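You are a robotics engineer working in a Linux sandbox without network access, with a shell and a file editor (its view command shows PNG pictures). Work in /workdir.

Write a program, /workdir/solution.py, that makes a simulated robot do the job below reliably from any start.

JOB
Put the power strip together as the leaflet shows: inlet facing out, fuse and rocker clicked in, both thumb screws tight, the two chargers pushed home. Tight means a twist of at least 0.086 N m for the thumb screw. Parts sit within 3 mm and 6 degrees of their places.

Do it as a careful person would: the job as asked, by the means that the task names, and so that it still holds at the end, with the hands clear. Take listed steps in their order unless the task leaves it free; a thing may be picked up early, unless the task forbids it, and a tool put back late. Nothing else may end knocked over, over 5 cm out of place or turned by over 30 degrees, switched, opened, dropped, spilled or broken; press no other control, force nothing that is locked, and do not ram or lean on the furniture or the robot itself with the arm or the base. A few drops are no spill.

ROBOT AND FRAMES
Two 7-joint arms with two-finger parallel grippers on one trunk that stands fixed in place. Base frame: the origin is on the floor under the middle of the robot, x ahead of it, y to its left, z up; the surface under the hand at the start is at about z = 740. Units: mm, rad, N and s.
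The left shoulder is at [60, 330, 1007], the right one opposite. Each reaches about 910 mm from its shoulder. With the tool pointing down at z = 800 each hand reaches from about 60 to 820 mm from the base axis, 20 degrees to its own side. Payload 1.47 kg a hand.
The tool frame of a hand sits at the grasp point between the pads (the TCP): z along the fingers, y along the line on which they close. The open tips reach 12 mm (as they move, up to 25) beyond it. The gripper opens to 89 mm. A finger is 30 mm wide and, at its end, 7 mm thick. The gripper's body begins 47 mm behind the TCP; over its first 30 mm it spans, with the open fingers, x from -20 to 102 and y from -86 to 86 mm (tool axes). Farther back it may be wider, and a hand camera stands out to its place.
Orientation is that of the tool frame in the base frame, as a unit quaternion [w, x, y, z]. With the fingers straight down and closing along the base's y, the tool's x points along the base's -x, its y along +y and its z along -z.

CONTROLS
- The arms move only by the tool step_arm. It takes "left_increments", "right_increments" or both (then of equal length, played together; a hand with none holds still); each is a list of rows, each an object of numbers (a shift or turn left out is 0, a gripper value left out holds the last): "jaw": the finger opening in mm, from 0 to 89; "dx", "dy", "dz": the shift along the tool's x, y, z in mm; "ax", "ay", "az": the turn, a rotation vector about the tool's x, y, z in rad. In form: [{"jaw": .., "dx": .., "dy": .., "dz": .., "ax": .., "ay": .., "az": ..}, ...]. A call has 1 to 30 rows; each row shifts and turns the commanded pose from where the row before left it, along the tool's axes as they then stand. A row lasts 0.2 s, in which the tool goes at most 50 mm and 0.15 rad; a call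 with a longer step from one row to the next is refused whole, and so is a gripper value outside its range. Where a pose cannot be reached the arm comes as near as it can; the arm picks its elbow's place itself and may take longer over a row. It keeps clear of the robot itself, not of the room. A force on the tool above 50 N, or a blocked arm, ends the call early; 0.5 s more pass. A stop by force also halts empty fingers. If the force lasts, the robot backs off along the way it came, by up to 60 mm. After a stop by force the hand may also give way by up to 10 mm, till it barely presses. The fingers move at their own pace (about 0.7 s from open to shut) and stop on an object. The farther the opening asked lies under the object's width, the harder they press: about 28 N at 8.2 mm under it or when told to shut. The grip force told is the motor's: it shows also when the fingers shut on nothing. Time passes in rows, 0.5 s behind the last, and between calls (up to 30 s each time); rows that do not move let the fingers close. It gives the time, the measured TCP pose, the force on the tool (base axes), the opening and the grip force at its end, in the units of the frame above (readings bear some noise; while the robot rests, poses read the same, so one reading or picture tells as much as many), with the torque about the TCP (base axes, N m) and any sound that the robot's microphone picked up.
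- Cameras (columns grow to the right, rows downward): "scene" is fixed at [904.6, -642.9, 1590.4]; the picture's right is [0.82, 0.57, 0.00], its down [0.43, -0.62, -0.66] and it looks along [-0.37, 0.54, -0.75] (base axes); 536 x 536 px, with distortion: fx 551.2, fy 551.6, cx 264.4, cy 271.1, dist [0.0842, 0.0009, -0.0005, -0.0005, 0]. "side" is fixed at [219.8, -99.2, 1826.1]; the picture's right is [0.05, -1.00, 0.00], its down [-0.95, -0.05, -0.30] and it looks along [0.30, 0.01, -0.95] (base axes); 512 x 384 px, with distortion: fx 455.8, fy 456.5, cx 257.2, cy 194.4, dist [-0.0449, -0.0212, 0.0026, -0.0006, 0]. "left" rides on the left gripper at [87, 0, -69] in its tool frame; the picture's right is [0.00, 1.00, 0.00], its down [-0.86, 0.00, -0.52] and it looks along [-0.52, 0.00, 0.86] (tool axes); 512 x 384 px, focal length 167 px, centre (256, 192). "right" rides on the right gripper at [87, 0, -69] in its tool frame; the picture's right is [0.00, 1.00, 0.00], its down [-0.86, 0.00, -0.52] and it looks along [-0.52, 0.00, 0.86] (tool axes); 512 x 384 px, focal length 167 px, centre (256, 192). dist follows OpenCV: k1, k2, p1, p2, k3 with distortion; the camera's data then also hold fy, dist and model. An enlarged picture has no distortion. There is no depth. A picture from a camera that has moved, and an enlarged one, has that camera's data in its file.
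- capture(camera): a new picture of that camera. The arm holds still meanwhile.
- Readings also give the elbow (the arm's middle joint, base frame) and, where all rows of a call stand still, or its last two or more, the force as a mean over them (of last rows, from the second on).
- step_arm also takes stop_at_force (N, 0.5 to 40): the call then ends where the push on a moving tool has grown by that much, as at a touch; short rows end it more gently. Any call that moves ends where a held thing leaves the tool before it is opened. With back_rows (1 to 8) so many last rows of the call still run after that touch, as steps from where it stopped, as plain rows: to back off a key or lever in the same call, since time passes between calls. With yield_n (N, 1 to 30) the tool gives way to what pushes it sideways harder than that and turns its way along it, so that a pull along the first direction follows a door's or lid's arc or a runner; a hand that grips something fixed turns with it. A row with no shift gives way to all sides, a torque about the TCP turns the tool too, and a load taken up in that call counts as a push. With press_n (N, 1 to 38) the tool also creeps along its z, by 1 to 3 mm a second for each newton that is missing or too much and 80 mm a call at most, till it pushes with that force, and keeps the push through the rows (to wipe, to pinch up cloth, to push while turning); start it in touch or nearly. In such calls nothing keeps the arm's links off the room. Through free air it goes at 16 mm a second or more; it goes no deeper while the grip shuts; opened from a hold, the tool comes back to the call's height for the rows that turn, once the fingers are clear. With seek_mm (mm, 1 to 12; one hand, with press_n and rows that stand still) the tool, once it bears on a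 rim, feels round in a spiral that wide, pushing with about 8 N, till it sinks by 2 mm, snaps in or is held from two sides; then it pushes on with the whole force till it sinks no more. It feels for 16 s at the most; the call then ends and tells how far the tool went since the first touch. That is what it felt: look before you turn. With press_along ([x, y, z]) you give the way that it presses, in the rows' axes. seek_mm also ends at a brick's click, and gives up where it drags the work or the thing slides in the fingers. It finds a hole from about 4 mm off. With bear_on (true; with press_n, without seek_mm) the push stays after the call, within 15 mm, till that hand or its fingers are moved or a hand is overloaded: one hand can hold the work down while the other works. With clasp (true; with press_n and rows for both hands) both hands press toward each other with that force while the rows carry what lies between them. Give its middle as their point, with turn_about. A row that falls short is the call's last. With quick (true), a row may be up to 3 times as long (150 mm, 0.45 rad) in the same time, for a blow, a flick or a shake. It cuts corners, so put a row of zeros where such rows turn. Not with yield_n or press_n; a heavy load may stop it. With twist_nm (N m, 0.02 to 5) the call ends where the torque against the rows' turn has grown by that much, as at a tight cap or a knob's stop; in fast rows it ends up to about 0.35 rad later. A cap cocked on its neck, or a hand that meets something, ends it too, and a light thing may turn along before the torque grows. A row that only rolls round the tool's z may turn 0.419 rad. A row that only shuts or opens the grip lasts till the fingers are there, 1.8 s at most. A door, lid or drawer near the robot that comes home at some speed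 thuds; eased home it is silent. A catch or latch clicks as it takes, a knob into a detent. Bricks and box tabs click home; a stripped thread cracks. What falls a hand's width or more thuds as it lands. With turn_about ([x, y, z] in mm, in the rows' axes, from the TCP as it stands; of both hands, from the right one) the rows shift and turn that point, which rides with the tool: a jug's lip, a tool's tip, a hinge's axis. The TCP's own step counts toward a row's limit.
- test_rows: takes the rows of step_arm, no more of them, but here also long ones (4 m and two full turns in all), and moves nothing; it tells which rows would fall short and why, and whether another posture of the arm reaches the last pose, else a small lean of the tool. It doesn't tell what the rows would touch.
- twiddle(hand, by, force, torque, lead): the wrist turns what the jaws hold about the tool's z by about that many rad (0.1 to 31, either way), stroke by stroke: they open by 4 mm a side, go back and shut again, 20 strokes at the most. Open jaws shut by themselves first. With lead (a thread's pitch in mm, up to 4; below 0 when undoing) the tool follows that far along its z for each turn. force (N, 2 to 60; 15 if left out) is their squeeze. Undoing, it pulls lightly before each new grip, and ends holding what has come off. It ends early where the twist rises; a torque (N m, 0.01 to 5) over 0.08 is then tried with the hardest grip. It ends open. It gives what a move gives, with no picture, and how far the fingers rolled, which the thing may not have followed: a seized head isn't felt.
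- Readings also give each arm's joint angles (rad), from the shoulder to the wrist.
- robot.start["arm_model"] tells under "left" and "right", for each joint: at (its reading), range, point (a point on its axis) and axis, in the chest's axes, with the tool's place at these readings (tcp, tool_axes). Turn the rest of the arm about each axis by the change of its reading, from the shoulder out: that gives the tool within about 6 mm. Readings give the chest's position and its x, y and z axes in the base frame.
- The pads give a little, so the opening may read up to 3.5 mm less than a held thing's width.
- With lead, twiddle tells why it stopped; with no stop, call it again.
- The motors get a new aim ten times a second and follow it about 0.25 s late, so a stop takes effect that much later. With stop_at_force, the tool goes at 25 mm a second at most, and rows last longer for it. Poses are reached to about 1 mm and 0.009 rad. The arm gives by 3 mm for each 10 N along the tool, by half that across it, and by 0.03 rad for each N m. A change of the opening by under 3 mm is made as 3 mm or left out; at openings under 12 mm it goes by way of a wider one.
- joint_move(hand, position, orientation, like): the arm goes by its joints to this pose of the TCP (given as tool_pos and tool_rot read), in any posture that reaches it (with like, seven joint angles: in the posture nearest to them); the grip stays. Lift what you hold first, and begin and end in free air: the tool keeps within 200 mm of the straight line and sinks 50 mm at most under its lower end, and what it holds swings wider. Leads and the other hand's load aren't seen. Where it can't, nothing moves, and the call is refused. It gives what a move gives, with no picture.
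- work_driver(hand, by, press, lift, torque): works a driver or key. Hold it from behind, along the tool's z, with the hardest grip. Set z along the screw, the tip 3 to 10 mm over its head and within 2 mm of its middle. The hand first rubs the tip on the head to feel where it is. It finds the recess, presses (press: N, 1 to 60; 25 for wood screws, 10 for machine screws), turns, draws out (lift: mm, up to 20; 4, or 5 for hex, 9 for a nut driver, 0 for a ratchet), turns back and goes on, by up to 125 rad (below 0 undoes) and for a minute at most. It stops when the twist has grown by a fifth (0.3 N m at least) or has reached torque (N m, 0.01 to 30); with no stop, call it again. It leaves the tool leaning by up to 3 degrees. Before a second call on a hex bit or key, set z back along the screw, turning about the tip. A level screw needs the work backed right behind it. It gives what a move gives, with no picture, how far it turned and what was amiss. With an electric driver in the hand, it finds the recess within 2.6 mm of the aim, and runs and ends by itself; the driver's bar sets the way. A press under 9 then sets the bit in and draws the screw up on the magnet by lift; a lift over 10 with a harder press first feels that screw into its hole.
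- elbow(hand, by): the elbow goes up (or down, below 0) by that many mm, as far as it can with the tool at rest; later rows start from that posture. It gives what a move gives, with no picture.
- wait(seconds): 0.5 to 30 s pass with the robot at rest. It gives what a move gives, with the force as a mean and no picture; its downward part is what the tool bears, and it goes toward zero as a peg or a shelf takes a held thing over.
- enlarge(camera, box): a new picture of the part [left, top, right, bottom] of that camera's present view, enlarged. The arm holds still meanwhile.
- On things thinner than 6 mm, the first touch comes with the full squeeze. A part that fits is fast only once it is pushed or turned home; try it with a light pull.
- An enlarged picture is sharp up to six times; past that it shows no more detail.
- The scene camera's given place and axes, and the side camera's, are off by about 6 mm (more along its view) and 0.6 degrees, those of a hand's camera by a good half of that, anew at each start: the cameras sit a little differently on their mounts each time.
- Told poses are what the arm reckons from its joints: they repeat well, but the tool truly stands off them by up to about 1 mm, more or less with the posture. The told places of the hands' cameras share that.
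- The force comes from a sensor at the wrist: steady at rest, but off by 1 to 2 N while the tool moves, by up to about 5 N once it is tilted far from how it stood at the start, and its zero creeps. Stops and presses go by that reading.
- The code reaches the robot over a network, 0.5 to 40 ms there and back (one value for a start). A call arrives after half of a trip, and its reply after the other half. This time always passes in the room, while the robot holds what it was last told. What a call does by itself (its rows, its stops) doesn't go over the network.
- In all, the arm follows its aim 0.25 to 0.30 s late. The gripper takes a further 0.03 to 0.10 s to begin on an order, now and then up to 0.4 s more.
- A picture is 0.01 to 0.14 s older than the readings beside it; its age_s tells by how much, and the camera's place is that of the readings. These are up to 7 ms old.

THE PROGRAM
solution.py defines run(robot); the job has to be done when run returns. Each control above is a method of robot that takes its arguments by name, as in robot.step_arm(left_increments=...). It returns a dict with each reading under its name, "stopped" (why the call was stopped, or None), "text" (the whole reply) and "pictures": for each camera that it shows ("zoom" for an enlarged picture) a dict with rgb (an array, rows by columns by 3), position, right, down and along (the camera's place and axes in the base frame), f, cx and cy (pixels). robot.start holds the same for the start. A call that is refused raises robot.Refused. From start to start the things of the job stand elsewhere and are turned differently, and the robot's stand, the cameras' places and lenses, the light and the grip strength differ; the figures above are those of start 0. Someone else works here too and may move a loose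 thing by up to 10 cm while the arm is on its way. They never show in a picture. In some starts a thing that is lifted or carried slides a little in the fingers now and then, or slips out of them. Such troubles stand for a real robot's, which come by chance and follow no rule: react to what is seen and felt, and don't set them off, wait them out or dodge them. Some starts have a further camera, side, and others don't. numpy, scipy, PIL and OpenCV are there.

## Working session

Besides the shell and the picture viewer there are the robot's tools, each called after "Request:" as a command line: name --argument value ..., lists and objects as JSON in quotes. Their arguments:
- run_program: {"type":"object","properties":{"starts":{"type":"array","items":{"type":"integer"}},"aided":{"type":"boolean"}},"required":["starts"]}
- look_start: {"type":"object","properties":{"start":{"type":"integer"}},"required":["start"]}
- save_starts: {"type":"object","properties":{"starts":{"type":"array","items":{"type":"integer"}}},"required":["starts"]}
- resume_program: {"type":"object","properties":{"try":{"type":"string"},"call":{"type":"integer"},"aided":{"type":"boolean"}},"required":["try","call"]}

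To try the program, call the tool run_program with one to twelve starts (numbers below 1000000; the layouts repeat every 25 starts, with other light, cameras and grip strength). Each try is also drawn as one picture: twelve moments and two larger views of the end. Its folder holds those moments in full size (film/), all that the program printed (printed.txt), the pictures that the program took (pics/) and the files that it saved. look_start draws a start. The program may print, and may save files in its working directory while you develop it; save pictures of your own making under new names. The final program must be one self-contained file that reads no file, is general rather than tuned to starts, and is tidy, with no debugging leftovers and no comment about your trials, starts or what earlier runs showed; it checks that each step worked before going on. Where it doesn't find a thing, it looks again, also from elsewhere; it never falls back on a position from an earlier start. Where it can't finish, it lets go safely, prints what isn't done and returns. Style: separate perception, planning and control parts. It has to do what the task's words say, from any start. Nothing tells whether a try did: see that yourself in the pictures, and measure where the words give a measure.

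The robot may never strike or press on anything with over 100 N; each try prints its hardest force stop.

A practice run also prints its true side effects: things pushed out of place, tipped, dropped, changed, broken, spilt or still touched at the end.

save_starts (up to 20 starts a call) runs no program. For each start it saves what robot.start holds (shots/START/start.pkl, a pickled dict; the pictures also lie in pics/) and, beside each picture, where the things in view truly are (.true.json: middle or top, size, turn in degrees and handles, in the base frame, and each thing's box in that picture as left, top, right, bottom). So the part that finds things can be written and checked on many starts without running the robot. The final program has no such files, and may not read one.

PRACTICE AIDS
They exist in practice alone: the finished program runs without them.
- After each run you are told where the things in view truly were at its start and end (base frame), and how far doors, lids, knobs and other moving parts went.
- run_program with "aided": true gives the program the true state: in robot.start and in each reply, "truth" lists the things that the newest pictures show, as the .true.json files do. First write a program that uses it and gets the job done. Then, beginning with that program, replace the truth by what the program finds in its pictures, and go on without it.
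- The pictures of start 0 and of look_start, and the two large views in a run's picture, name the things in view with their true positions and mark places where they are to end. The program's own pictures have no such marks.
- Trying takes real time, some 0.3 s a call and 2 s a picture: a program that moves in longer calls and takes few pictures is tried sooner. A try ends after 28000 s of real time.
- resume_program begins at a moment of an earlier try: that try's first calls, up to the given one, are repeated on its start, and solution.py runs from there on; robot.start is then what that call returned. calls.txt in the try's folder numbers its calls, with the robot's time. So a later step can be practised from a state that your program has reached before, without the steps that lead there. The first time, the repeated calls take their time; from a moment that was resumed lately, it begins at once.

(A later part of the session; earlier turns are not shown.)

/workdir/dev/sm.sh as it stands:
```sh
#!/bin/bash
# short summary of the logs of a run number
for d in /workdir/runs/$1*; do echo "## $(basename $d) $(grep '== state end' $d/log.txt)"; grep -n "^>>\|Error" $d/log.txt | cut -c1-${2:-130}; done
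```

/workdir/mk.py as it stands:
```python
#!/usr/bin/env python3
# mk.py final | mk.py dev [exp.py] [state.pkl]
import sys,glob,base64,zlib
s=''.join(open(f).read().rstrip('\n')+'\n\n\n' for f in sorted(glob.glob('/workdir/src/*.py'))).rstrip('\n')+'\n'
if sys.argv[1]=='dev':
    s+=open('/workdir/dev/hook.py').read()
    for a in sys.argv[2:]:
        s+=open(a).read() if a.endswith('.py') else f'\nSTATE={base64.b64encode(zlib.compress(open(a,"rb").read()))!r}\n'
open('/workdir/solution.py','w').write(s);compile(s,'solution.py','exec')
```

Request:
run_program --starts '[6000,6101,6202,6304,6407,6511,6614,6715,6816,6918,7021,7122]'

```text
start 6000: the program ran to its end; ended at 1232 s after 731 calls; force stops 0; side effects: none; picture: runs/055_start6000/film.png
truly, at the start (base frame, mm): copper earth bar middle [568.0, 260.0, 757.0], turned -77.0 degrees; brass contact rail middle [642.0, 316.0, 758.0], turned 81.0 degrees; brass contact rail middle [711.0, 143.0, 750.0], turned 90.0 degrees; mains inlet middle [462.0, -21.0, 752.0], turned -15.0 degrees; switch block middle [437.0, 102.0, 759.0], turned -133.0 degrees; socket cup middle [448.0, -328.0, 758.0], turned -173.0 degrees; socket cup middle [453.0, -236.0, 758.0], turned -161.0 degrees; socket cup middle [459.0, -522.0, 758.0], turned -75.0 degrees; socket cup middle [604.0, -400.0, 758.0], turned -47.0 degrees; strip cover middle [697.0, -137.0, 756.0], turned -86.0 degrees; cartridge fuse middle [426.0, -68.0, 743.0], turned -92.0 degrees; red rocker middle [482.0, -145.0, 748.0], turned -1.0 degrees; thumb screw middle [748.0, 146.0, 749.0], turned -166.0 degrees; thumb screw middle [431.0, -156.0, 749.0], turned 62.0 degrees; green charger middle [821.0, 206.0, 758.0],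 turned -108.0 degrees; yellow charger middle [467.0, 40.0, 758.0], turned -10.0 degrees
truly, at the end (base frame, mm): copper earth bar middle [584.0, -120.0, 762.0], turned 90.0 degrees; brass contact rail middle [575.0, -119.0, 763.0], turned 90.0 degrees; brass contact rail middle [594.0, -119.0, 763.0], turned 90.0 degrees; mains inlet middle [584.0, 64.0, 765.0], turned -90.0 degrees; switch block middle [584.0, -4.0, 772.0], turned 90.0 degrees; socket cup middle [584.0, -142.0, 771.0], turned 90.0 degrees; socket cup middle [584.0, -188.0, 771.0], turned 90.0 degrees; socket cup middle [584.0, -96.0, 771.0], turned 90.0 degrees; socket cup middle [584.0, -51.0, 771.0], turned 90.0 degrees; strip cover middle [584.0, -80.0, 775.0], turned -90.0 degrees; cartridge fuse middle [584.0, 24.0, 766.0], turned -90.0 degrees; red rocker middle [584.0, -4.0, 793.0], turned 90.0 degrees; thumb screw middle [584.0, -225.0, 792.0], turned -176.0 degrees; thumb screw middle [584.0, 46.0, 792.0], turned 74.0 degrees; green charger middle [583.0, -51.0, 791.0], turned -90.0 degrees; yellow charger middle [583.0, -142.0, 792.0], turned -90.0 degrees

start 6101: the program ran to its end; ended at 1279 s after 750 calls; force stops 0; side effects: none; picture: runs/055_start6101/film.png
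truly, at the start (base frame, mm): copper earth bar middle [682.0, 200.0, 757.0], turned -84.0 degrees; brass contact rail middle [791.0, 61.0, 750.0], turned 3.0 degrees; brass contact rail middle [763.0, 190.0, 758.0], turned -90.0 degrees; mains inlet middle [558.0, 79.0, 752.0], turned 98.0 degrees; switch block middle [619.0, -157.0, 759.0], turned 83.0 degrees; socket cup middle [623.0, -449.0, 758.0], turned 104.0 degrees; socket cup middle [745.0, -458.0, 758.0], turned -77.0 degrees; socket cup middle [693.0, -546.0, 758.0], turned 160.0 degrees; socket cup middle [592.0, -525.0, 758.0], turned 27.0 degrees; strip cover middle [818.0, -175.0, 756.0], turned -104.0 degrees; cartridge fuse middle [581.0, -198.0, 743.0], turned -81.0 degrees; red rocker middle [557.0, -240.0, 748.0], turned -129.0 degrees; thumb screw middle [529.0, 191.0, 749.0], turned 64.0 degrees; thumb screw middle [620.0, -49.0, 749.0], turned -83.0 degrees; green charger middle [855.0, 166.0, 758.0], turned 53.0 degrees; yellow charger middle [607.0, 12.0, 758.0], turned -155.0 degrees
truly, at the end (base frame, mm): copper earth bar middle [684.0, -169.0, 762.0], turned -90.0 degrees; brass contact rail middle [675.0, -169.0, 763.0], turned 90.0 degrees; brass contact rail middle [694.0, -169.0, 763.0], turned -90.0 degrees; mains inlet middle [685.0, 14.0, 765.0], turned -90.0 degrees; switch block middle [685.0, -54.0, 772.0], turned -90.0 degrees; socket cup middle [684.0, -100.0, 771.0], turned -90.0 degrees; socket cup middle [684.0, -192.0, 771.0], turned -90.0 degrees; socket cup middle [685.0, -238.0, 771.0], turned 90.0 degrees; socket cup middle [685.0, -146.0, 771.0], turned -90.0 degrees; strip cover middle [685.0, -130.0, 775.0], turned -90.0 degrees; cartridge fuse middle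 [685.0, -26.0, 766.0], turned 90.0 degrees; red rocker middle [685.0, -54.0, 793.0], turned 90.0 degrees; thumb screw middle [685.0, -4.0, 792.0], turned -175.0 degrees; thumb screw middle [685.0, -275.0, 792.0], turned -86.0 degrees; green charger middle [684.0, -100.0, 791.0], turned -90.0 degrees; yellow charger middle [684.0, -192.0, 791.0], turned -90.0 degrees

start 6202: the program ran to its end; ended at 1111 s after 622 calls; force stops 0; side effects: none; picture: runs/055_start6202/film.png
truly, at the start (base frame, mm): copper earth bar middle [649.0, 363.0, 757.0], turned -85.0 degrees; brass contact rail middle [731.0, 284.0, 758.0], turned 87.0 degrees; brass contact rail middle [815.0, 278.0, 750.0], turned -94.0 degrees; mains inlet middle [566.0, 44.0, 752.0], turned -97.0 degrees; switch block middle [506.0, 52.0, 759.0], turned -120.0 degrees; socket cup middle [692.0, -346.0, 758.0], turned -16.0 degrees; socket cup middle [736.0, -264.0, 758.0], turned 106.0 degrees; socket cup middle [564.0, -207.0, 758.0], turned -179.0 degrees; socket cup middle [602.0, -382.0, 758.0], turned 27.0 degrees; strip cover middle [751.0, -23.0, 756.0], turned 93.0 degrees; cartridge fuse middle [493.0, -93.0, 743.0], turned -104.0 degrees; red rocker middle [548.0, -290.0, 748.0], turned -69.0 degrees; thumb screw middle [742.0, 168.0, 749.0], turned 39.0 degrees; thumb screw middle [626.0, 469.0, 749.0], turned 62.0 degrees; green charger middle [486.0, 164.0, 758.0], turned 164.0 degrees; yellow charger middle [477.0, 274.0, 758.0], turned 82.0 degrees
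truly, at the end (base frame, mm): copper earth bar middle [634.0, -70.0, 762.0], turned 90.0 degrees; brass contact rail middle [644.0, -70.0, 763.0], turned 90.0 degrees; brass contact rail middle [625.0, -70.0, 763.0], turned -90.0 degrees; mains inlet middle [634.0, 114.0, 765.0], turned -90.0 degrees; switch block middle [634.0, 45.0, 772.0], turned 90.0 degrees; socket cup middle [634.0, -1.0, 771.0], turned 90.0 degrees; socket cup middle [634.0, -93.0, 771.0], turned -90.0 degrees; socket cup middle [634.0, -46.0, 771.0], turned -90.0 degrees; socket cup middle [634.0, -139.0, 771.0], turned -90.0 degrees; strip cover middle [634.0, -31.0, 775.0], turned -90.0 degrees; cartridge fuse middle [635.0, 73.0, 766.0], turned 90.0 degrees; red rocker middle [634.0, 45.0, 793.0], turned -90.0 degrees; thumb screw middle [634.0, -176.0, 792.0], turned -173.0 degrees; thumb screw middle [634.0, 95.0, 792.0], turned 148.0 degrees; green charger middle [634.0, -1.0, 792.0], turned 90.0 degrees; yellow charger middle [633.0, -93.0, 792.0], turned 90.0 degrees

start 6304: the program ran to its end; ended at 1363 s after 798 calls; force stops 0; side effects: none; picture: runs/055_start6304/film.png
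truly, at the start (base frame, mm): copper earth bar middle [894.0, 163.0, 749.0], turned 159.0 degrees; brass contact rail middle [630.0, 213.0, 758.0], turned 95.0 degrees; brass contact rail middle [692.0, 90.0, 758.0], turned -6.0 degrees; mains inlet middle [561.0, -167.0, 752.0], turned -9.0 degrees; switch block middle [454.0, -186.0, 759.0], turned 14.0 degrees; socket cup middle [526.0, -375.0, 758.0], turned 63.0 degrees; socket cup middle [662.0, -484.0, 758.0], turned 64.0 degrees; socket cup middle [641.0, -344.0, 758.0], turned -117.0 degrees; socket cup middle [610.0, -600.0, 758.0], turned -74.0 degrees; strip cover middle [776.0, -236.0, 756.0], turned -89.0 degrees; cartridge fuse middle [504.0, -78.0, 743.0], turned -69.0 degrees; red rocker middle [508.0, -294.0, 748.0], turned 130.0 degrees; thumb screw middle [725.0, 69.0, 749.0], turned -169.0 degrees; thumb screw middle [453.0, 81.0, 749.0], turned -66.0 degrees; green charger middle [497.0, 151.0, 758.0], turned 8.0 degrees; yellow charger middle [515.0, 3.0, 758.0], turned 54.0 degrees
truly, at the end (base frame, mm): copper earth bar middle [634.0, -169.0, 762.0], turned 90.0 degrees; brass contact rail middle [625.0, -169.0, 763.0], turned -90.0 degrees; brass contact rail middle [644.0, -169.0, 763.0], turned -90.0 degrees; mains inlet middle [634.0, 14.0, 765.0], turned -90.0 degrees; switch block middle [634.0, -54.0, 772.0], turned 90.0 degrees; socket cup middle [634.0, -192.0, 771.0], turned -90.0 degrees; socket cup middle [634.0, -146.0, 771.0], turned -90.0 degrees; socket cup middle [634.0, -238.0, 771.0], turned 90.0 degrees; socket cup middle [634.0, -100.0, 771.0], turned 90.0 degrees; strip cover middle [634.0, -130.0, 775.0], turned -90.0 degrees; cartridge fuse middle [635.0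, -26.0, 766.0], turned 90.0 degrees; red rocker middle [634.0, -54.0, 793.0], turned 90.0 degrees; thumb screw middle [635.0, -275.0, 792.0], turned 105.0 degrees; thumb screw middle [634.0, -4.0, 792.0], turned -130.0 degrees; green charger middle [633.0, -100.0, 792.0], turned 90.0 degrees; yellow charger middle [633.0, -192.0, 792.0], turned -90.0 degrees

start 6407: the program ran to its end; ended at 1284 s after 767 calls; force stops 0; side effects: none; picture: runs/055_start6407/film.png
truly, at the start (base frame, mm): copper earth bar middle [722.0, 455.0, 757.0], turned 117.0 degrees; brass contact rail middle [861.0, 234.0, 750.0], turned 94.0 degrees; brass contact rail middle [763.0, 255.0, 758.0], turned -89.0 degrees; mains inlet middle [619.0, 119.0, 752.0], turned 63.0 degrees; switch block middle [527.0, 144.0, 759.0], turned -53.0 degrees; socket cup middle [766.0, -197.0, 758.0], turned -92.0 degrees; socket cup middle [601.0, -91.0, 758.0], turned -177.0 degrees; socket cup middle [608.0, -160.0, 758.0], turned 88.0 degrees; socket cup middle [801.0, -346.0, 758.0], turned 2.0 degrees; strip cover middle [838.0, -48.0, 756.0], turned -88.0 degrees; cartridge fuse middle [548.0, 88.0, 743.0], turned -68.0 degrees; red rocker middle [548.0, -251.0, 748.0], turned 179.0 degrees; thumb screw middle [699.0, 330.0, 757.0], turned -104.0 degrees; thumb screw middle [549.0, 463.0, 749.0], turned -108.0 degrees; green charger middle [532.0, 350.0, 758.0], turned -112.0 degrees; yellow charger middle [573.0, 218.0, 758.0], turned -34.0 degrees
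truly, at the end (base frame, mm): copper earth bar middle [685.0, -18.0, 762.0], turned 90.0 degrees; brass contact rail middle [675.0, -18.0, 763.0], turned 90.0 degrees; brass contact rail middle [694.0, -18.0, 763.0], turned -90.0 degrees; mains inlet middle [684.0, 165.0, 765.0], turned -90.0 degrees; switch block middle [685.0, 97.0, 772.0], turned -90.0 degrees; socket cup middle [685.0, -87.0, 771.0], turned -90.0 degrees; socket cup middle [685.0, 5.0, 771.0], turned -90.0 degrees; socket cup middle [684.0, 51.0, 771.0], turned 90.0 degrees; socket cup middle [684.0, -42.0, 771.0], turned 90.0 degrees; strip cover middle [684.0, 21.0, 775.0], turned -90.0 degrees; cartridge fuse middle [685.0, 125.0, 766.0], turned -90.0 degrees; red rocker middle [685.0, 97.0, 793.0], turned -90.0 degrees; thumb screw middle [684.0, -124.0, 792.0], turned -166.0 degrees; thumb screw middle [685.0, 147.0, 792.0], turned -165.0 degrees; green charger middle [684.0, 51.0, 792.0], turned 90.0 degrees; yellow charger middle [684.0, -42.0, 792.0], turned -90.0 degrees

start 6511: the program ran to its end; ended at 1189 s after 641 calls; force stops 0; side effects: none; picture: runs/055_start6511/film.png
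truly, at the start (base frame, mm): copper earth bar middle [605.0, 274.0, 757.0], turned 78.0 degrees; brass contact rail middle [745.0, 226.0, 750.0], turned 91.0 degrees; brass contact rail middle [663.0, 190.0, 758.0], turned -90.0 degrees; mains inlet middle [462.0, 62.0, 752.0], turned -173.0 degrees; switch block middle [430.0, -308.0, 759.0], turned -48.0 degrees; socket cup middle [469.0, -217.0, 758.0], turned 111.0 degrees; socket cup middle [711.0, -389.0, 758.0], turned 55.0 degrees; socket cup middle [521.0, -418.0, 758.0], turned 28.0 degrees; socket cup middle [447.0, -476.0, 758.0], turned -157.0 degrees; strip cover middle [683.0, -145.0, 756.0], turned -96.0 degrees; cartridge fuse middle [461.0, -71.0, 743.0], turned -97.0 degrees; red rocker middle [503.0, -4.0, 748.0], turned -144.0 degrees; thumb screw middle [552.0, 331.0, 749.0], turned 160.0 degrees; thumb screw middle [567.0, 62.0, 752.0], turned -162.0 degrees; green charger middle [438.0, 182.0, 758.0], turned 107.0 degrees; yellow charger middle [431.0, 120.0, 758.0], turned 177.0 degrees
truly, at the end (base frame, mm): copper earth bar middle [585.0, -169.0, 762.0], turned 90.0 degrees; brass contact rail middle [594.0, -169.0, 763.0], turned 90.0 degrees; brass contact rail middle [575.0, -169.0, 763.0], turned 90.0 degrees; mains inlet middle [584.0, 14.0, 765.0], turned -90.0 degrees; switch block middle [584.0, -54.0, 772.0], turned 90.0 degrees; socket cup middle [584.0, -100.0, 771.0], turned -90.0 degrees; socket cup middle [584.0, -146.0, 771.0], turned -90.0 degrees; socket cup middle [584.0, -238.0, 771.0], turned -90.0 degrees; socket cup middle [585.0, -192.0, 771.0], turned 90.0 degrees; strip cover middle [584.0, -130.0, 775.0], turned -90.0 degrees; cartridge fuse middle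 [585.0, -26.0, 766.0], turned 90.0 degrees; red rocker middle [584.0, -54.0, 793.0], turned -90.0 degrees; thumb screw middle [585.0, -4.0, 792.0], turned -168.0 degrees; thumb screw middle [585.0, -275.0, 792.0], turned 131.0 degrees; green charger middle [583.0, -100.0, 792.0], turned 90.0 degrees; yellow charger middle [585.0, -191.0, 791.0], turned -90.0 degrees

start 6614: the program ran to its end; ended at 1163 s after 597 calls; force stops 0; side effects: none; picture: runs/055_start6614/film.png
truly, at the start (base frame, mm): copper earth bar middle [524.0, 185.0, 757.0], turned -90.0 degrees; brass contact rail middle [367.0, 64.0, 750.0], turned -97.0 degrees; brass contact rail middle [611.0, 135.0, 758.0], turned 94.0 degrees; mains inlet middle [373.0, -285.0, 752.0], turned -14.0 degrees; switch block middle [470.0, -312.0, 759.0], turned 109.0 degrees; socket cup middle [432.0, -455.0, 758.0], turned 6.0 degrees; socket cup middle [559.0, -561.0, 758.0], turned -5.0 degrees; socket cup middle [449.0, -248.0, 758.0], turned -38.0 degrees; socket cup middle [501.0, -429.0, 758.0], turned -129.0 degrees; strip cover middle [640.0, -137.0, 756.0], turned -95.0 degrees; cartridge fuse middle [414.0, -53.0, 743.0], turned -84.0 degrees; red rocker middle [462.0, -83.0, 748.0], turned -144.0 degrees; thumb screw middle [529.0, 311.0, 749.0], turned -94.0 degrees; thumb screw middle [705.0, 55.0, 749.0], turned 120.0 degrees; green charger middle [429.0, 312.0, 758.0], turned 12.0 degrees; yellow charger middle [390.0, 225.0, 758.0], turned 94.0 degrees
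truly, at the end (base frame, mm): copper earth bar middle [534.0, -169.0, 762.0], turned 90.0 degrees; brass contact rail middle [544.0, -169.0, 763.0], turned -90.0 degrees; brass contact rail middle [525.0, -169.0, 763.0], turned -90.0 degrees; mains inlet middle [534.0, 14.0, 765.0], turned -90.0 degrees; switch block middle [534.0, -54.0, 772.0], turned -90.0 degrees; socket cup middle [534.0, -239.0, 771.0], turned -90.0 degrees; socket cup middle [534.0, -100.0, 771.0], turned 90.0 degrees; socket cup middle [534.0, -147.0, 771.0], turned 90.0 degrees; socket cup middle [534.0, -192.0, 771.0], turned 90.0 degrees; strip cover middle [534.0, -130.0, 775.0], turned -90.0 degrees; cartridge fuse middle [535.0, -26.0, 766.0], turned -90.0 degrees; red rocker middle [534.0, -54.0, 793.0], turned 91.0 degrees; thumb screw middle [534.0, -4.0, 792.0], turned 65.0 degrees; thumb screw middle [535.0, -275.0, 792.0], turned 149.0 degrees; green charger middle [533.0, -100.0, 792.0], turned 90.0 degrees; yellow charger middle [533.0, -192.0, 792.0], turned 90.0 degrees

start 6715: the program ran to its end; ended at 1260 s after 753 calls; force stops 0; side effects: none; picture: runs/055_start6715/film.png
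truly, at the start (base frame, mm): copper earth bar middle [675.0, 190.0, 757.0], turned -90.0 degrees; brass contact rail middle [719.0, 190.0, 758.0], turned -90.0 degrees; brass contact rail middle [759.0, 160.0, 758.0], turned -103.0 degrees; mains inlet middle [639.0, 355.0, 752.0], turned -67.0 degrees; switch block middle [591.0, -46.0, 759.0], turned 39.0 degrees; socket cup middle [835.0, -402.0, 758.0], turned -99.0 degrees; socket cup middle [571.0, -432.0, 758.0], turned 125.0 degrees; socket cup middle [671.0, -373.0, 758.0], turned -180.0 degrees; socket cup middle [592.0, -318.0, 758.0], turned -83.0 degrees; strip cover middle [841.0, -21.0, 756.0], turned 92.0 degrees; cartridge fuse middle [546.0, -95.0, 743.0], turned -80.0 degrees; red rocker middle [527.0, -180.0, 748.0], turned 156.0 degrees; thumb screw middle [657.0, 181.0, 757.0], turned 83.0 degrees; thumb screw middle [754.0, -44.0, 749.0], turned 21.0 degrees; green charger middle [627.0, 64.0, 763.0], turned -160.0 degrees; yellow charger middle [521.0, 171.0, 758.0], turned -106.0 degrees
truly, at the end (base frame, mm): copper earth bar middle [684.0, -170.0, 762.0], turned -90.0 degrees; brass contact rail middle [675.0, -170.0, 763.0], turned -90.0 degrees; brass contact rail middle [694.0, -169.0, 763.0], turned -90.0 degrees; mains inlet middle [684.0, 14.0, 765.0], turned -90.0 degrees; switch block middle [684.0, -54.0, 772.0], turned -90.0 degrees; socket cup middle [684.0, -239.0, 771.0], turned 90.0 degrees; socket cup middle [684.0, -147.0, 771.0], turned -90.0 degrees; socket cup middle [684.0, -101.0, 771.0], turned -90.0 degrees; socket cup middle [684.0, -193.0, 771.0], turned 90.0 degrees; strip cover middle [684.0, -130.0, 775.0], turned -90.0 degrees; cartridge fuse middle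 [685.0, -26.0, 766.0], turned -90.0 degrees; red rocker middle [684.0, -54.0, 793.0], turned -89.0 degrees; thumb screw middle [685.0, -275.0, 792.0], turned -116.0 degrees; thumb screw middle [684.0, -4.0, 792.0], turned -174.0 degrees; green charger middle [683.0, -101.0, 792.0], turned 90.0 degrees; yellow charger middle [683.0, -193.0, 792.0], turned -90.0 degrees

start 6816: the program ran to its end; ended at 1311 s after 772 calls; force stops 0; side effects: none; picture: runs/055_start6816/film.png
truly, at the start (base frame, mm): copper earth bar middle [701.0, 327.0, 743.0], turned 90.0 degrees; brass contact rail middle [619.0, 290.0, 758.0], turned -90.0 degrees; brass contact rail middle [615.0, 156.0, 750.0], turned -180.0 degrees; mains inlet middle [454.0, -207.0, 752.0], turned -143.0 degrees; switch block middle [435.0, 54.0, 759.0], turned -53.0 degrees; socket cup middle [554.0, -244.0, 758.0], turned 129.0 degrees; socket cup middle [615.0, -329.0, 758.0], turned -91.0 degrees; socket cup middle [504.0, -339.0, 758.0], turned 21.0 degrees; socket cup middle [493.0, -140.0, 758.0], turned 46.0 degrees; strip cover middle [700.0, -107.0, 756.0], turned -87.0 degrees; cartridge fuse middle [428.0, 10.0, 743.0], turned -110.0 degrees; red rocker middle [517.0, 101.0, 748.0], turned -65.0 degrees; thumb screw middle [767.0, 92.0, 749.0], turned -40.0 degrees; thumb screw middle [565.0, 272.0, 757.0], turned -11.0 degrees; green charger middle [548.0, 452.0, 758.0], turned -93.0 degrees; yellow charger middle [446.0, 388.0, 758.0], turned 148.0 degrees
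truly, at the end (base frame, mm): copper earth bar middle [586.0, -69.0, 762.0], turned 90.0 degrees; brass contact rail middle [576.0, -69.0, 763.0], turned 90.0 degrees; brass contact rail middle [595.0, -69.0, 763.0], turned 90.0 degrees; mains inlet middle [586.0, 115.0, 765.0], turned -90.0 degrees; switch block middle [585.0, 47.0, 772.0], turned 90.0 degrees; socket cup middle [585.0, 0.0, 771.0], turned -90.0 degrees; socket cup middle [585.0, -46.0, 771.0], turned 90.0 degrees; socket cup middle [585.0, -91.0, 771.0], turned -90.0 degrees; socket cup middle [585.0, -138.0, 771.0], turned -90.0 degrees; strip cover middle [585.0, -29.0, 775.0], turned -90.0 degrees; cartridge fuse middle [586.0, 74.0, 766.0], turned 90.0 degrees; red rocker middle [585.0, 47.0, 793.0], turned 90.0 degrees; thumb screw middle [585.0, 96.0, 792.0], turned -135.0 degrees; thumb screw middle [585.0, -175.0, 792.0], turned -87.0 degrees; green charger middle [585.0, 0.0, 792.0], turned 90.0 degrees; yellow charger middle [585.0, -91.0, 792.0], turned 90.0 degrees

start 6918: the program ran to its end; ended at 1186 s after 663 calls; force stops 0; side effects: none; picture: runs/055_start6918/film.png
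truly, at the start (base frame, mm): copper earth bar middle [510.0, 115.0, 749.0], turned -172.0 degrees; brass contact rail middle [619.0, 240.0, 758.0], turned -90.0 degrees; brass contact rail middle [736.0, 261.0, 755.0], turned -175.0 degrees; mains inlet middle [783.0, -33.0, 752.0], turned -170.0 degrees; switch block middle [443.0, -232.0, 759.0], turned -173.0 degrees; socket cup middle [784.0, -353.0, 758.0], turned 87.0 degrees; socket cup middle [508.0, -281.0, 758.0], turned 141.0 degrees; socket cup middle [550.0, -470.0, 758.0], turned 86.0 degrees; socket cup middle [457.0, -384.0, 758.0], turned 169.0 degrees; strip cover middle [698.0, -97.0, 756.0], turned -92.0 degrees; cartridge fuse middle [448.0, -151.0, 743.0], turned -95.0 degrees; red rocker middle [519.0, -55.0, 748.0], turned -65.0 degrees; thumb screw middle [442.0, 66.0, 749.0], turned 75.0 degrees; thumb screw middle [694.0, 326.0, 749.0], turned 98.0 degrees; green charger middle [575.0, 368.0, 758.0], turned 9.0 degrees; yellow charger middle [461.0, 199.0, 759.0], turned 137.0 degrees
truly, at the end (base frame, mm): copper earth bar middle [584.0, -119.0, 762.0], turned 90.0 degrees; brass contact rail middle [594.0, -119.0, 763.0], turned 90.0 degrees; brass contact rail middle [575.0, -119.0, 763.0], turned 90.0 degrees; mains inlet middle [585.0, 65.0, 765.0], turned -90.0 degrees; switch block middle [585.0, -4.0, 772.0], turned -90.0 degrees; socket cup middle [585.0, -188.0, 771.0], turned -90.0 degrees; socket cup middle [585.0, -96.0, 771.0], turned -90.0 degrees; socket cup middle [584.0, -142.0, 771.0], turned -90.0 degrees; socket cup middle [584.0, -50.0, 771.0], turned -90.0 degrees; strip cover middle [585.0, -80.0, 775.0], turned -90.0 degrees; cartridge fuse middle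 [585.0, 24.0, 766.0], turned -90.0 degrees; red rocker middle [585.0, -4.0, 793.0], turned -90.0 degrees; thumb screw middle [585.0, 46.0, 792.0], turned 163.0 degrees; thumb screw middle [584.0, -225.0, 792.0], turned -111.0 degrees; green charger middle [584.0, -50.0, 792.0], turned 90.0 degrees; yellow charger middle [583.0, -142.0, 792.0], turned 90.0 degrees

start 7021: the program ran to its end; ended at 1151 s after 653 calls; force stops 0; side effects: none; picture: runs/055_start7021/film.png
truly, at the start (base frame, mm): copper earth bar middle [625.0, 290.0, 757.0], turned -90.0 degrees; brass contact rail middle [692.0, 298.0, 758.0], turned -86.0 degrees; brass contact rail middle [654.0, 175.0, 750.0], turned 179.0 degrees; mains inlet middle [807.0, 54.0, 752.0], turned -178.0 degrees; switch block middle [491.0, 49.0, 759.0], turned 105.0 degrees; socket cup middle [585.0, -288.0, 758.0], turned -68.0 degrees; socket cup middle [545.0, -164.0, 758.0], turned 95.0 degrees; socket cup middle [694.0, -293.0, 758.0], turned -10.0 degrees; socket cup middle [537.0, -375.0, 758.0], turned -127.0 degrees; strip cover middle [733.0, -76.0, 756.0], turned -84.0 degrees; cartridge fuse middle [501.0, -82.0, 743.0], turned -111.0 degrees; red rocker middle [563.0, -75.0, 748.0], turned 65.0 degrees; thumb screw middle [500.0, 151.0, 749.0], turned -49.0 degrees; thumb screw middle [579.0, 432.0, 749.0], turned -171.0 degrees; green charger middle [826.0, 232.0, 758.0], turned -113.0 degrees; yellow charger middle [503.0, 404.0, 758.0], turned 53.0 degrees
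truly, at the end (base frame, mm): copper earth bar middle [635.0, -69.0, 763.0], turned 90.0 degrees; brass contact rail middle [644.0, -69.0, 763.0], turned -90.0 degrees; brass contact rail middle [625.0, -69.0, 763.0], turned 90.0 degrees; mains inlet middle [635.0, 114.0, 766.0], turned -90.0 degrees; switch block middle [634.0, 46.0, 772.0], turned -90.0 degrees; socket cup middle [634.0, -46.0, 771.0], turned 90.0 degrees; socket cup middle [634.0, -93.0, 771.0], turned -90.0 degrees; socket cup middle [634.0, 0.0, 771.0], turned 90.0 degrees; socket cup middle [634.0, -138.0, 771.0], turned 90.0 degrees; strip cover middle [634.0, -31.0, 775.0], turned -90.0 degrees; cartridge fuse middle [635.0, 74.0, 766.0], turned 90.0 degrees; red rocker middle [634.0, 46.0, 793.0], turned -91.0 degrees; thumb screw middle [634.0, 96.0, 792.0], turned 82.0 degrees; thumb screw middle [635.0, -175.0, 792.0], turned -179.0 degrees; green charger middle [633.0, 0.0, 791.0], turned 90.0 degrees; yellow charger middle [633.0, -93.0, 792.0], turned 90.0 degrees

start 7122: the program ran to its end; ended at 1182 s after 646 calls; force stops 0; side effects: none; picture: runs/055_start7122/film.png
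truly, at the start (base frame, mm): copper earth bar middle [508.0, 330.0, 755.0], turned 94.0 degrees; brass contact rail middle [596.0, 188.0, 758.0], turned -92.0 degrees; brass contact rail middle [785.0, 223.0, 750.0], turned -146.0 degrees; mains inlet middle [387.0, 15.0, 752.0], turned 51.0 degrees; switch block middle [387.0, -283.0, 759.0], turned -151.0 degrees; socket cup middle [447.0, -505.0, 758.0], turned -148.0 degrees; socket cup middle [548.0, -405.0, 758.0], turned 4.0 degrees; socket cup middle [532.0, -549.0, 758.0], turned -162.0 degrees; socket cup middle [406.0, -353.0, 758.0], turned 48.0 degrees; strip cover middle [669.0, -130.0, 756.0], turned -91.0 degrees; cartridge fuse middle [437.0, -242.0, 743.0], turned -82.0 degrees; red rocker middle [436.0, 58.0, 748.0], turned 109.0 degrees; thumb screw middle [342.0, 41.0, 749.0], turned 106.0 degrees; thumb screw middle [605.0, -163.0, 749.0], turned 18.0 degrees; green charger middle [398.0, 190.0, 758.0], turned 78.0 degrees; yellow charger middle [401.0, -67.0, 758.0], turned -5.0 degrees
truly, at the end (base frame, mm): copper earth bar middle [535.0, -169.0, 762.0], turned -90.0 degrees; brass contact rail middle [525.0, -169.0, 763.0], turned 90.0 degrees; brass contact rail middle [544.0, -169.0, 763.0], turned -90.0 degrees; mains inlet middle [534.0, 14.0, 765.0], turned -90.0 degrees; switch block middle [534.0, -54.0, 772.0], turned 91.0 degrees; socket cup middle [535.0, -146.0, 771.0], turned 90.0 degrees; socket cup middle [534.0, -100.0, 771.0], turned 90.0 degrees; socket cup middle [535.0, -238.0, 771.0], turned 90.0 degrees; socket cup middle [534.0, -192.0, 771.0], turned -90.0 degrees; strip cover middle [534.0, -130.0, 775.0], turned -90.0 degrees; cartridge fuse middle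 [535.0, -26.0, 766.0], turned 90.0 degrees; red rocker middle [534.0, -54.0, 793.0], turned -90.0 degrees; thumb screw middle [535.0, -4.0, 792.0], turned 137.0 degrees; thumb screw middle [535.0, -275.0, 792.0], turned -106.0 degrees; green charger middle [534.0, -100.0, 792.0], turned 90.0 degrees; yellow charger middle [534.0, -192.0, 792.0], turned -90.0 degrees
```

```bash
cd /workdir && ./mk.py final; dev/sm.sh 055 | cut -c1-120; echo; for r in 051 055; do echo $r refused $(cat runs/${r}_*/log.txt | grep -c REFUSED) bigdq $(cat runs/${r}_*/log.txt | grep -o 'dq [0-9.]*' | awk '$2>0.35' | wc -l) noway $(cat runs/${r}_*/log.txt | grep -c NOWAY); done; grep -h REFUSED runs/055_*/log.txt | cut -c1-150 | sed 's/[0-9]\+/N/g' | sort | uniq -c; grep -H ' join .*stopped' runs/055_*/log.txt | cut -c10-200; for f in runs/055_*/log.txt; do grep -c 'twid.*torque asked' $f; done | tr '\n' ' '; grep -h 'twid.*torque asked' runs/055_start7021/log.txt | cut -c1-400
```

```text
## 055_start6000 == state end call 730 cpu 165
822:>> The power strip is assembled.
## 055_start6101 == state end call 750 cpu 195
166:>> rail: the part slipped from the fingers
841:>> The power strip is assembled.
## 055_start6202 == state end call 620 cpu 135
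703:>> The power strip is assembled.
## 055_start6304 == state end call 798 cpu 221
225:>> rail: the part slipped from the fingers
272:>> rail: the part slipped from the fingers
891:>> The power strip is assembled.
## 055_start6407 == state end call 767 cpu 219
125:>> earth bar: the part slipped from the fingers
377:>> socket cup: a part isn't where it was
540:>> cover: the part slipped from the fingers
872:>> The power strip is assembled.
## 055_start6511 == state end call 641 cpu 188
726:>> The power strip is assembled.
## 055_start6614 == state end call 596 cpu 185
683:>> The power strip is assembled.
## 055_start6715 == state end call 752 cpu 191
318:>> inlet: a part isn't where it was
839:>> The power strip is assembled.
## 055_start6816 == state end call 771 cpu 229
169:>> earth bar: the part slipped from the fingers
217:>> earth bar: the part slipped from the fingers
858:>> The power strip is assembled.
## 055_start6918 == state end call 663 cpu 177
741:>> The power strip is assembled.
## 055_start7021 == state end call 652 cpu 159
738:>> The power strip is assembled.
## 055_start7122 == state end call 646 cpu 185
210:>> fuse: the fingers shut to 0.0 mm, not on the fuse
739:>> The power strip is assembled.

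051 refused 27 bigdq 2 noway 0
055 refused 7 bigdq 3 noway 0
      7   REFUSED joint_move it found no way there; nothing moved
start6407/log.txt:  #158 t113.5 join l n0 j  [737.  408.8 815.5] F [-1.8 10.9  0.7] w 0.0 23.0 dq 0.70 stopped (left hand): the held thing left the tool
start6407/log.txt:  #494 t600.9 join r n0 j  [ 583.9 -146.5  864.3] F [ 0.9  0.  -0.3] w 0.0 23.0 dq 0.02 stopped (right hand): the held thing left the tool
start6816/log.txt:  #199 t199.3 join l n0 j  [584.3 -68.3 852.3] F [-0.2 -0.4  0.2] w 0.0 22.7 dq 0.32 stopped (left hand): the held thing left the tool
start6816/log.txt:  #245 t252.0 join r n0 j  [585.3 -68.8 849.3] F [ 0.2  0.1 -0.6] w 0.0 22.9 dq 0.03 stopped (right hand): the held thing left the tool
2 2 2 2 2 2 2 2 2 2 2 2   #513 t800.0 twid l n0 j {'by': 16, 'force': 15, 'torque': 0.12, 'lead': 0.7} [635.1  96.8 819.5] F [ 1.1 -0.2  0.1] w 26.5 0.0  fingers rolled: 4.712 strokes: 4 stopped: the twist at the wrist rose to the torque asked for
  #556 t1002.1 twid r n0 j {'by': 16, 'force': 15, 'torque': 0.12, 'lead': 0.7} [ 634.2 -174.8  819.7] F [ 0.4 -0.3  0.1] w 27.5 0.1  fingers rolled: 5.463 strokes: 5 stopped: the twist at the wrist rose to the torque asked for
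```

```bash
cd /workdir && sed -n 100,135p runs/055_start6407/log.txt | cut -c1-700; grep -n "STUDIED\|earth bar e" runs/055_start6407/log.txt | sed -n 1,30p | cut -c1-160
```

```text
  ident#136 thumb screw e0.60 c0.56 seen0.99 s0.40 [705. -12. 767.] [ 0.98  0.01 -0.18]
  ident#137 thumb screw e0.59 c0.48 seen0.99 s0.36 [704. -38. 767.] [ 0.98 -0.   -0.17]
  #138 t94.2 join r n0 j  [ 537.7 -332.8 1026.7] F [ 0.3 -0.5 -0.3] w 88.9 0.1 dq 0.06
  fit#143 rescan socket cup e0.91 c1.00 seen0.94 d [-1.64  0.36 -0.09] [-0.03 -0.01  0.08] at [ 765.24 -197.4   757.77] 
  fit#144 rescan socket cup e0.89 c0.99 seen1.00 d [-0.13 -0.2  -0.12] [0.05 0.   0.66] at [ 607.69 -160.88  757.97] 
  fit#145 rescan rocker e0.79 c1.00 seen1.00 d [0.53 0.41 0.27] [ 0.   -0.03  0.03] at [ 547.58 -251.3   748.05] 
  ident#146 thumb screw e0.38 c0.53 seen0.99 s0.25 [ 667. -115.  765.] [ 1. -0. -0.]
  ident#147 thumb screw e0.42 c0.53 seen0.99 s0.27 [668. -37. 765.] [ 1. -0.  0.]
  ident#148 thumb screw e0.34 c0.41 seen0.95 s0.19 [ 697. -112.  761.] [ 1.   -0.    0.01]
== state 0 call 148 cpu 57
STEP 0 earth bar
mount left [ 1.26  1.51  2.47 -0.09  0.16 -0.01] [0.02 0.01 0.03 0.03 0.08 0.03]
mount right [-0.76 -1.2   1.69  0.07 -0.07  0.1 ] [0.02 0.01 0.03 0.03 0.08 0.03]
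table [ 481.18 -633.34] [1184.38  668.8 ] [('base', 686, 21, 747, 0.73), ('rack', 686, 340, 739, 0.81), ('rail', 764, 255, 758, 0.85), ('rail', 861, 234, 750, 0.83), ('earth ', 722, 455, 757, 0.8), ('inlet', 619, 119, 753, 0.82), ('cradle', 570, 19, 740, 0.84), ('yellow', 573, 218, 758, 0.78), ('switch', 527, 144, 759, 0.91), ('thumb ', 549, 463, 749, 0.62), ('thumb ', 700, 329, 756, 0.51), ('fuse', 548, 88, 743, 0.68), ('cover', 838, -48, 757, 0.91), ('socket', 601, -91, 758, 0.85), ('socket', 765, -197, 758, 0.91), ('socket', 608, -161, 758, 0.88), ('green ', 532, 351, 758, 0.87), ('rocker', 548, -251, 748, 0.79), ('socket', 802, -346, 758, 0.95), ('leafle', 937, -9, 740, 1.0), ('leafle', 
 plan earth bar [722.3  454.62 756.68] 8.2s ('left', 'w', 13.5, 'lean', 13, 15, 'cost', 2.79, True, array([-6.39,  0.  , 24.83]))
  #149 t101.2 join r n0 j  [ 289.9 -470.1 1020.7] F [ 0.1 -0.4 -0.3] w 88.9 0.0 dq 0.02
  #150 t103.6 join l n0 j  [722.7 456.2 832.6] F [0.2 1.  0.6] w 88.9 0.1 dq 0.00
  fit#151 follow earth bar e0.84 c0.98 seen1.00 d [-0.41 -0.26 -0.01] [ 0.41 -0.29  0.07] at [721.89 454.36 756.67] 
  #152 t105.6 step l n4 j27.5  [722.6 456.6 832.2] F [0.4 1.  0.4] w 27.6 0.1 
  #153 t106.4 step l n1 j  [719.6 460.1 831.9] F [0.1 0.6 0.2] w 27.6 0.0 
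  #154 t109.1 step l n11 j {'stop_at_force': 5} [721.6 455.8 781.6] F [0.2 0.7 0.4] w 27.6 0.0 
  #155 t110.5 step l n3 j0.0  [721.6 455.8 781.6] F [0.1 0.8 0.3] w 14.0 27.8 
  #156 t112.0 step l n4 j  [722.  456.4 812.5] F [0.1 0.8 0.2] w 14.0 28.2 
  fit#157 held earth bar e0.93 c0.79 seen0.68 d [ 0.26  0.09 -0.27] [ 0.01  0.06 -0.12] at [722.27 453.54 787.17] 0.93/0.94/0.82
  #158 t113.5 join l n0 j  [737.  408.8 815.5] F [-1.8 10.9  0.7] w 0.0 23.0 dq 0.70 stopped (left hand): the held thing left the tool
>> earth bar: the part slipped from the fingers
  FORGET earth bar [737. 407. 790.] assemble
  #159 t115.0 step l n4 j  [740.6 375.4 848. ] F [0.5 1.  0.5] w 0.0 23.0 
  #160 t116.6 step l n5 j  [740.4 375.7 892.5] F [0.3 0.7 0. ] w 0.0 22.7 
  #161 t118.8 step l n5 j89.0  [740.3 375.7 892.8] F [ 0.1  0.6 -0.1] w 88.9 0.1 
  #162 t120.8 join l n0 j  [663.1 408.2 986.5] F [0.3 0.5 0.2] w 88.9 0.1 dq 0.01
  fit#167 rescan green charger e0.69 c0.94 seen1.00 d [-0.81 -1.35 -0.05] [ 0.05 -0.01 -0.47] at [531.23 349.29 757.47] 
  ident#168 green charger e0.71 c0.93 seen1.00 s0.67 [531. 349. 758.] [ 0.98  0.   -0.17]
  fit#169 rescan rail e0.87 c1.00 seen0.97 d [-1.17  0.11 -0.05] [ 0.    0.01 -0.02] at [762.52 254.81 757.45] 
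  fit#170 rescan rail e0.82 c1.00 seen1.00 d [-0.7  -0.09  0.09] [-0.02  0.01  0.03] at [860.63 233.65 750.  ] 
  ident#171 earth bar e0.93 c1.00 seen1.00 s0.93 [728. 433. 757.] [ 0. -0.  1.]
27:  ident#47 earth bar e0.88 c0.94 seen1.00 s0.84 [722. 455. 756.] [-0.03  0.05  1.  ]
46:  fit#70 rescan earth bar e0.86 c0.91 seen1.00 d [ 0.74 -0.74  0.27] [-2.81 -0.99  0.26] at [722.3  454.62 756.68] 
117:  fit#151 follow earth bar e0.84 c0.98 seen1.00 d [-0.41 -0.26 -0.01] [ 0.41 -0.29  0.07] at [721.89 454.36 756.67] 
123:  fit#157 held earth bar e0.93 c0.79 seen0.68 d [ 0.26  0.09 -0.27] [ 0.01  0.06 -0.12] at [722.27 453.54 787.17] 0.93/0.94/0.82
135:  ident#171 earth bar e0.93 c1.00 seen1.00 s0.93 [728. 433. 757.] [ 0. -0.  1.]
145:  fit#179 study earth bar e0.84 c1.00 seen1.00 d [ 0.96  0.59 -0.39] [-0.01 -0.   -0.  ] at [729.25 433.17 756.86] 
146:  fit#181 study earth bar e0.83 c0.86 seen1.00 d [ 0.96  0.59 -0.39] [-0.01 -0.   -0.  ] at [729.25 433.17 756.86] 
147:  fit#183 study earth bar e0.75 c1.00 seen1.00 d [ 0.96  0.59 -0.39] [-0.01 -0.   -0.  ] at [729.25 433.17 756.86] 
148:  STUDIED earth bar s0.84 kept True [729.25 433.17 756.86] 116 0 6s
154:  fit#186 tight earth bar e0.90 c0.89 seen1.00 d [0.24 0.77 0.87] [-0.01  0.01  0.02] at [729.48 433.94 757.73] 
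160:  fit#192 held earth bar e0.84 c0.74 seen0.77 d [-0.12 -0.36  0.32] [-0.37 -0.01 -0.23] at [729.03 434.21 787.9 ] 0.84/0.87/0.85
162:  fit#194 held earth bar e0.81 c0.85 seen0.77 d [-0.24 -0.01  0.12] [-0.02  0.    0.1 ] at [685.2  -19.27 823.94] 0.81/0.82/0.77
165:  fit#197 held earth bar e0.81 c0.81 seen0.77 d [0.15 0.03 0.01] [ 0.09  0.02 -0.08] at [685.78 -17.56 804.36] 0.81/0.81/0.79
173:  fit#204 inspect earth bar e0.72 c0.59 seen1.00 d [ 1.59  0.06 -0.  ] [ 0.   -0.01  0.24] at [687.6  -18.04 763.2 ] 0.72/0.66
174:  fit#204 inspect earth bar e0.87 c0.47 seen1.00 d [-0.96  0.12  2.54] [-0.1  -6.48 -0.04] at [685.06 -17.97 765.74] 0.72/0.74/0.87
178:  fit#207 inspect earth bar e0.80 c0.94 seen1.00 d [0.21 0.5  0.02] [ 0.    0.03 -0.02] at [685.94 -18.56 762.75] 0.80/0.70
179:  fit#207 inspect earth bar e0.80 c0.94 seen1.00 d [0.21 0.5  0.02] [ 0.    0.03 -0.02] at [685.94 -18.56 762.75] 0.80/0.82/0.85
376:  STUDIED socket cup s0.85 kept True [541.77 -28.23 758.  ] 180 0 17s
393:  fit#384 inspect earth bar e0.76 c0.77 seen0.99 d [ 0.17 -0.07 -0.02] [ 0.02  0.02 -0.04] at [685.2  -20.3  762.42] 0.76/0.65
394:  fit#384 inspect earth bar e0.76 c0.77 seen0.99 d [ 0.17 -0.07 -0.02] [ 0.02  0.02 -0.04] at [685.2  -20.3  762.42] 0.76/0.76/0.83
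559:  STUDIED cover s0.85 kept True [ 599.35 -162.47  756.5 ] -66 0 19s
```

```bash
cd /workdir && ./mk.py final && awk 'length>120' solution.py | wc -l && grep -c -i "truth\|pickle\|open(\|imwrite\|debug" solution.py; python3 -m pyflakes solution.py 2>&1 | head -3; diff old/solution_053.py solution.py | grep '^>' ; cp solution.py old/solution_056.py; rm -rf old/src_056; cp -r src old/src_056; df -h /workdir | tail -1
```

```text
0
0
python3.13: No module named pyflakes
> DETOURS = (0, 40), (60, 30), (0, 90), (140, 70), (60, 160), (240, 130), (160, 260)      # aside and up
> EDGE_MARGIN = 120                   # parts are best kept so far from the table's near edge
> def sweep(start, end):
>     """Joint angles in small steps from one posture to another."""
>     return np.linspace(start, end, 3 + int(30 * np.abs(end - start).max()))
> 
> 
>         tools, undersides = arm_at(hand, sweep(start, end))
>     def exposure(self, hand, stations):
>         """A cost for carrying a part far, high, and so near the table's edge that it could fall off."""
>         places = arm_at(hand, np.vstack([sweep(*pair) for pair in itertools.pairwise(stations)]))[0][:, :3, 3]
>         inside, height = np.maximum(places[:, 0] - self.scene.table_low[0] - 10, 0), np.abs(places[:, 2] - TABLE)
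>         return (np.exp(-inside / (0.3 * height + 1)) + height / 1000).sum() + len(stations)
> 
>     def ways(self, hand, start, end):
>         """Chains of postures between two: direct, then ever higher and drawn toward the robot or onto the table."""
>         yield [start, end]
>         joints = np.linspace(start, end, 5)
>         tools = arm_at(hand, joints)[0]
>         line = np.linspace(tools[0, :3, 3], tools[-1, :3, 3], 5)
>         for ahead, (most, up) in itertools.product((330, self.scene.table_low[0] + 1.5 * EDGE_MARGIN), DETOURS):
>             pull = np.clip(line, (ahead, -300, 0), (ahead, 300, np.inf)) - line
>             tools[:, :3, 3] = line + np.clip(pull, -most, most) + up * Z
>             vias = [self.posture(hand, tool, like)[0] for tool, like in zip(tools, joints)]
>             for picks in ((0,), (4,), (0, 4), (2,), (1, 3), (1, 2, 3)):
>                 if all(vias[k] is not None for k in picks):
>                     yield [start, *(vias[k] for k in picks), end]
> 
>     def way(self, hand, start, end, load, laden):
>         """The first free chain of postures or, for a laden hand, the safest; None if there is none."""
>         ways = self.ways(hand, start, end)
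>         for stations in sorted(ways, key=lambda stations: self.exposure(hand, stations)) if laden else ways:
>             if all(self.passable(hand, *pair, load) for pair in itertools.pairwise(stations)):
>                 return stations
>     """Places on the table for the middle of an outline, the best first: roomy, off the edge, and close to it."""
>     costs = costs + 0.4 * np.maximum(room.scene.table_low[0] + EDGE_MARGIN - places[:, 0], 0)
>             if way := room.way(self.arm.hand, self.arm.joints, joints, self.load(), laden=bool(self.held)):
>                 for start, end in itertools.pairwise(way):
/dev/vda        252G   18G   64G  22% /
```

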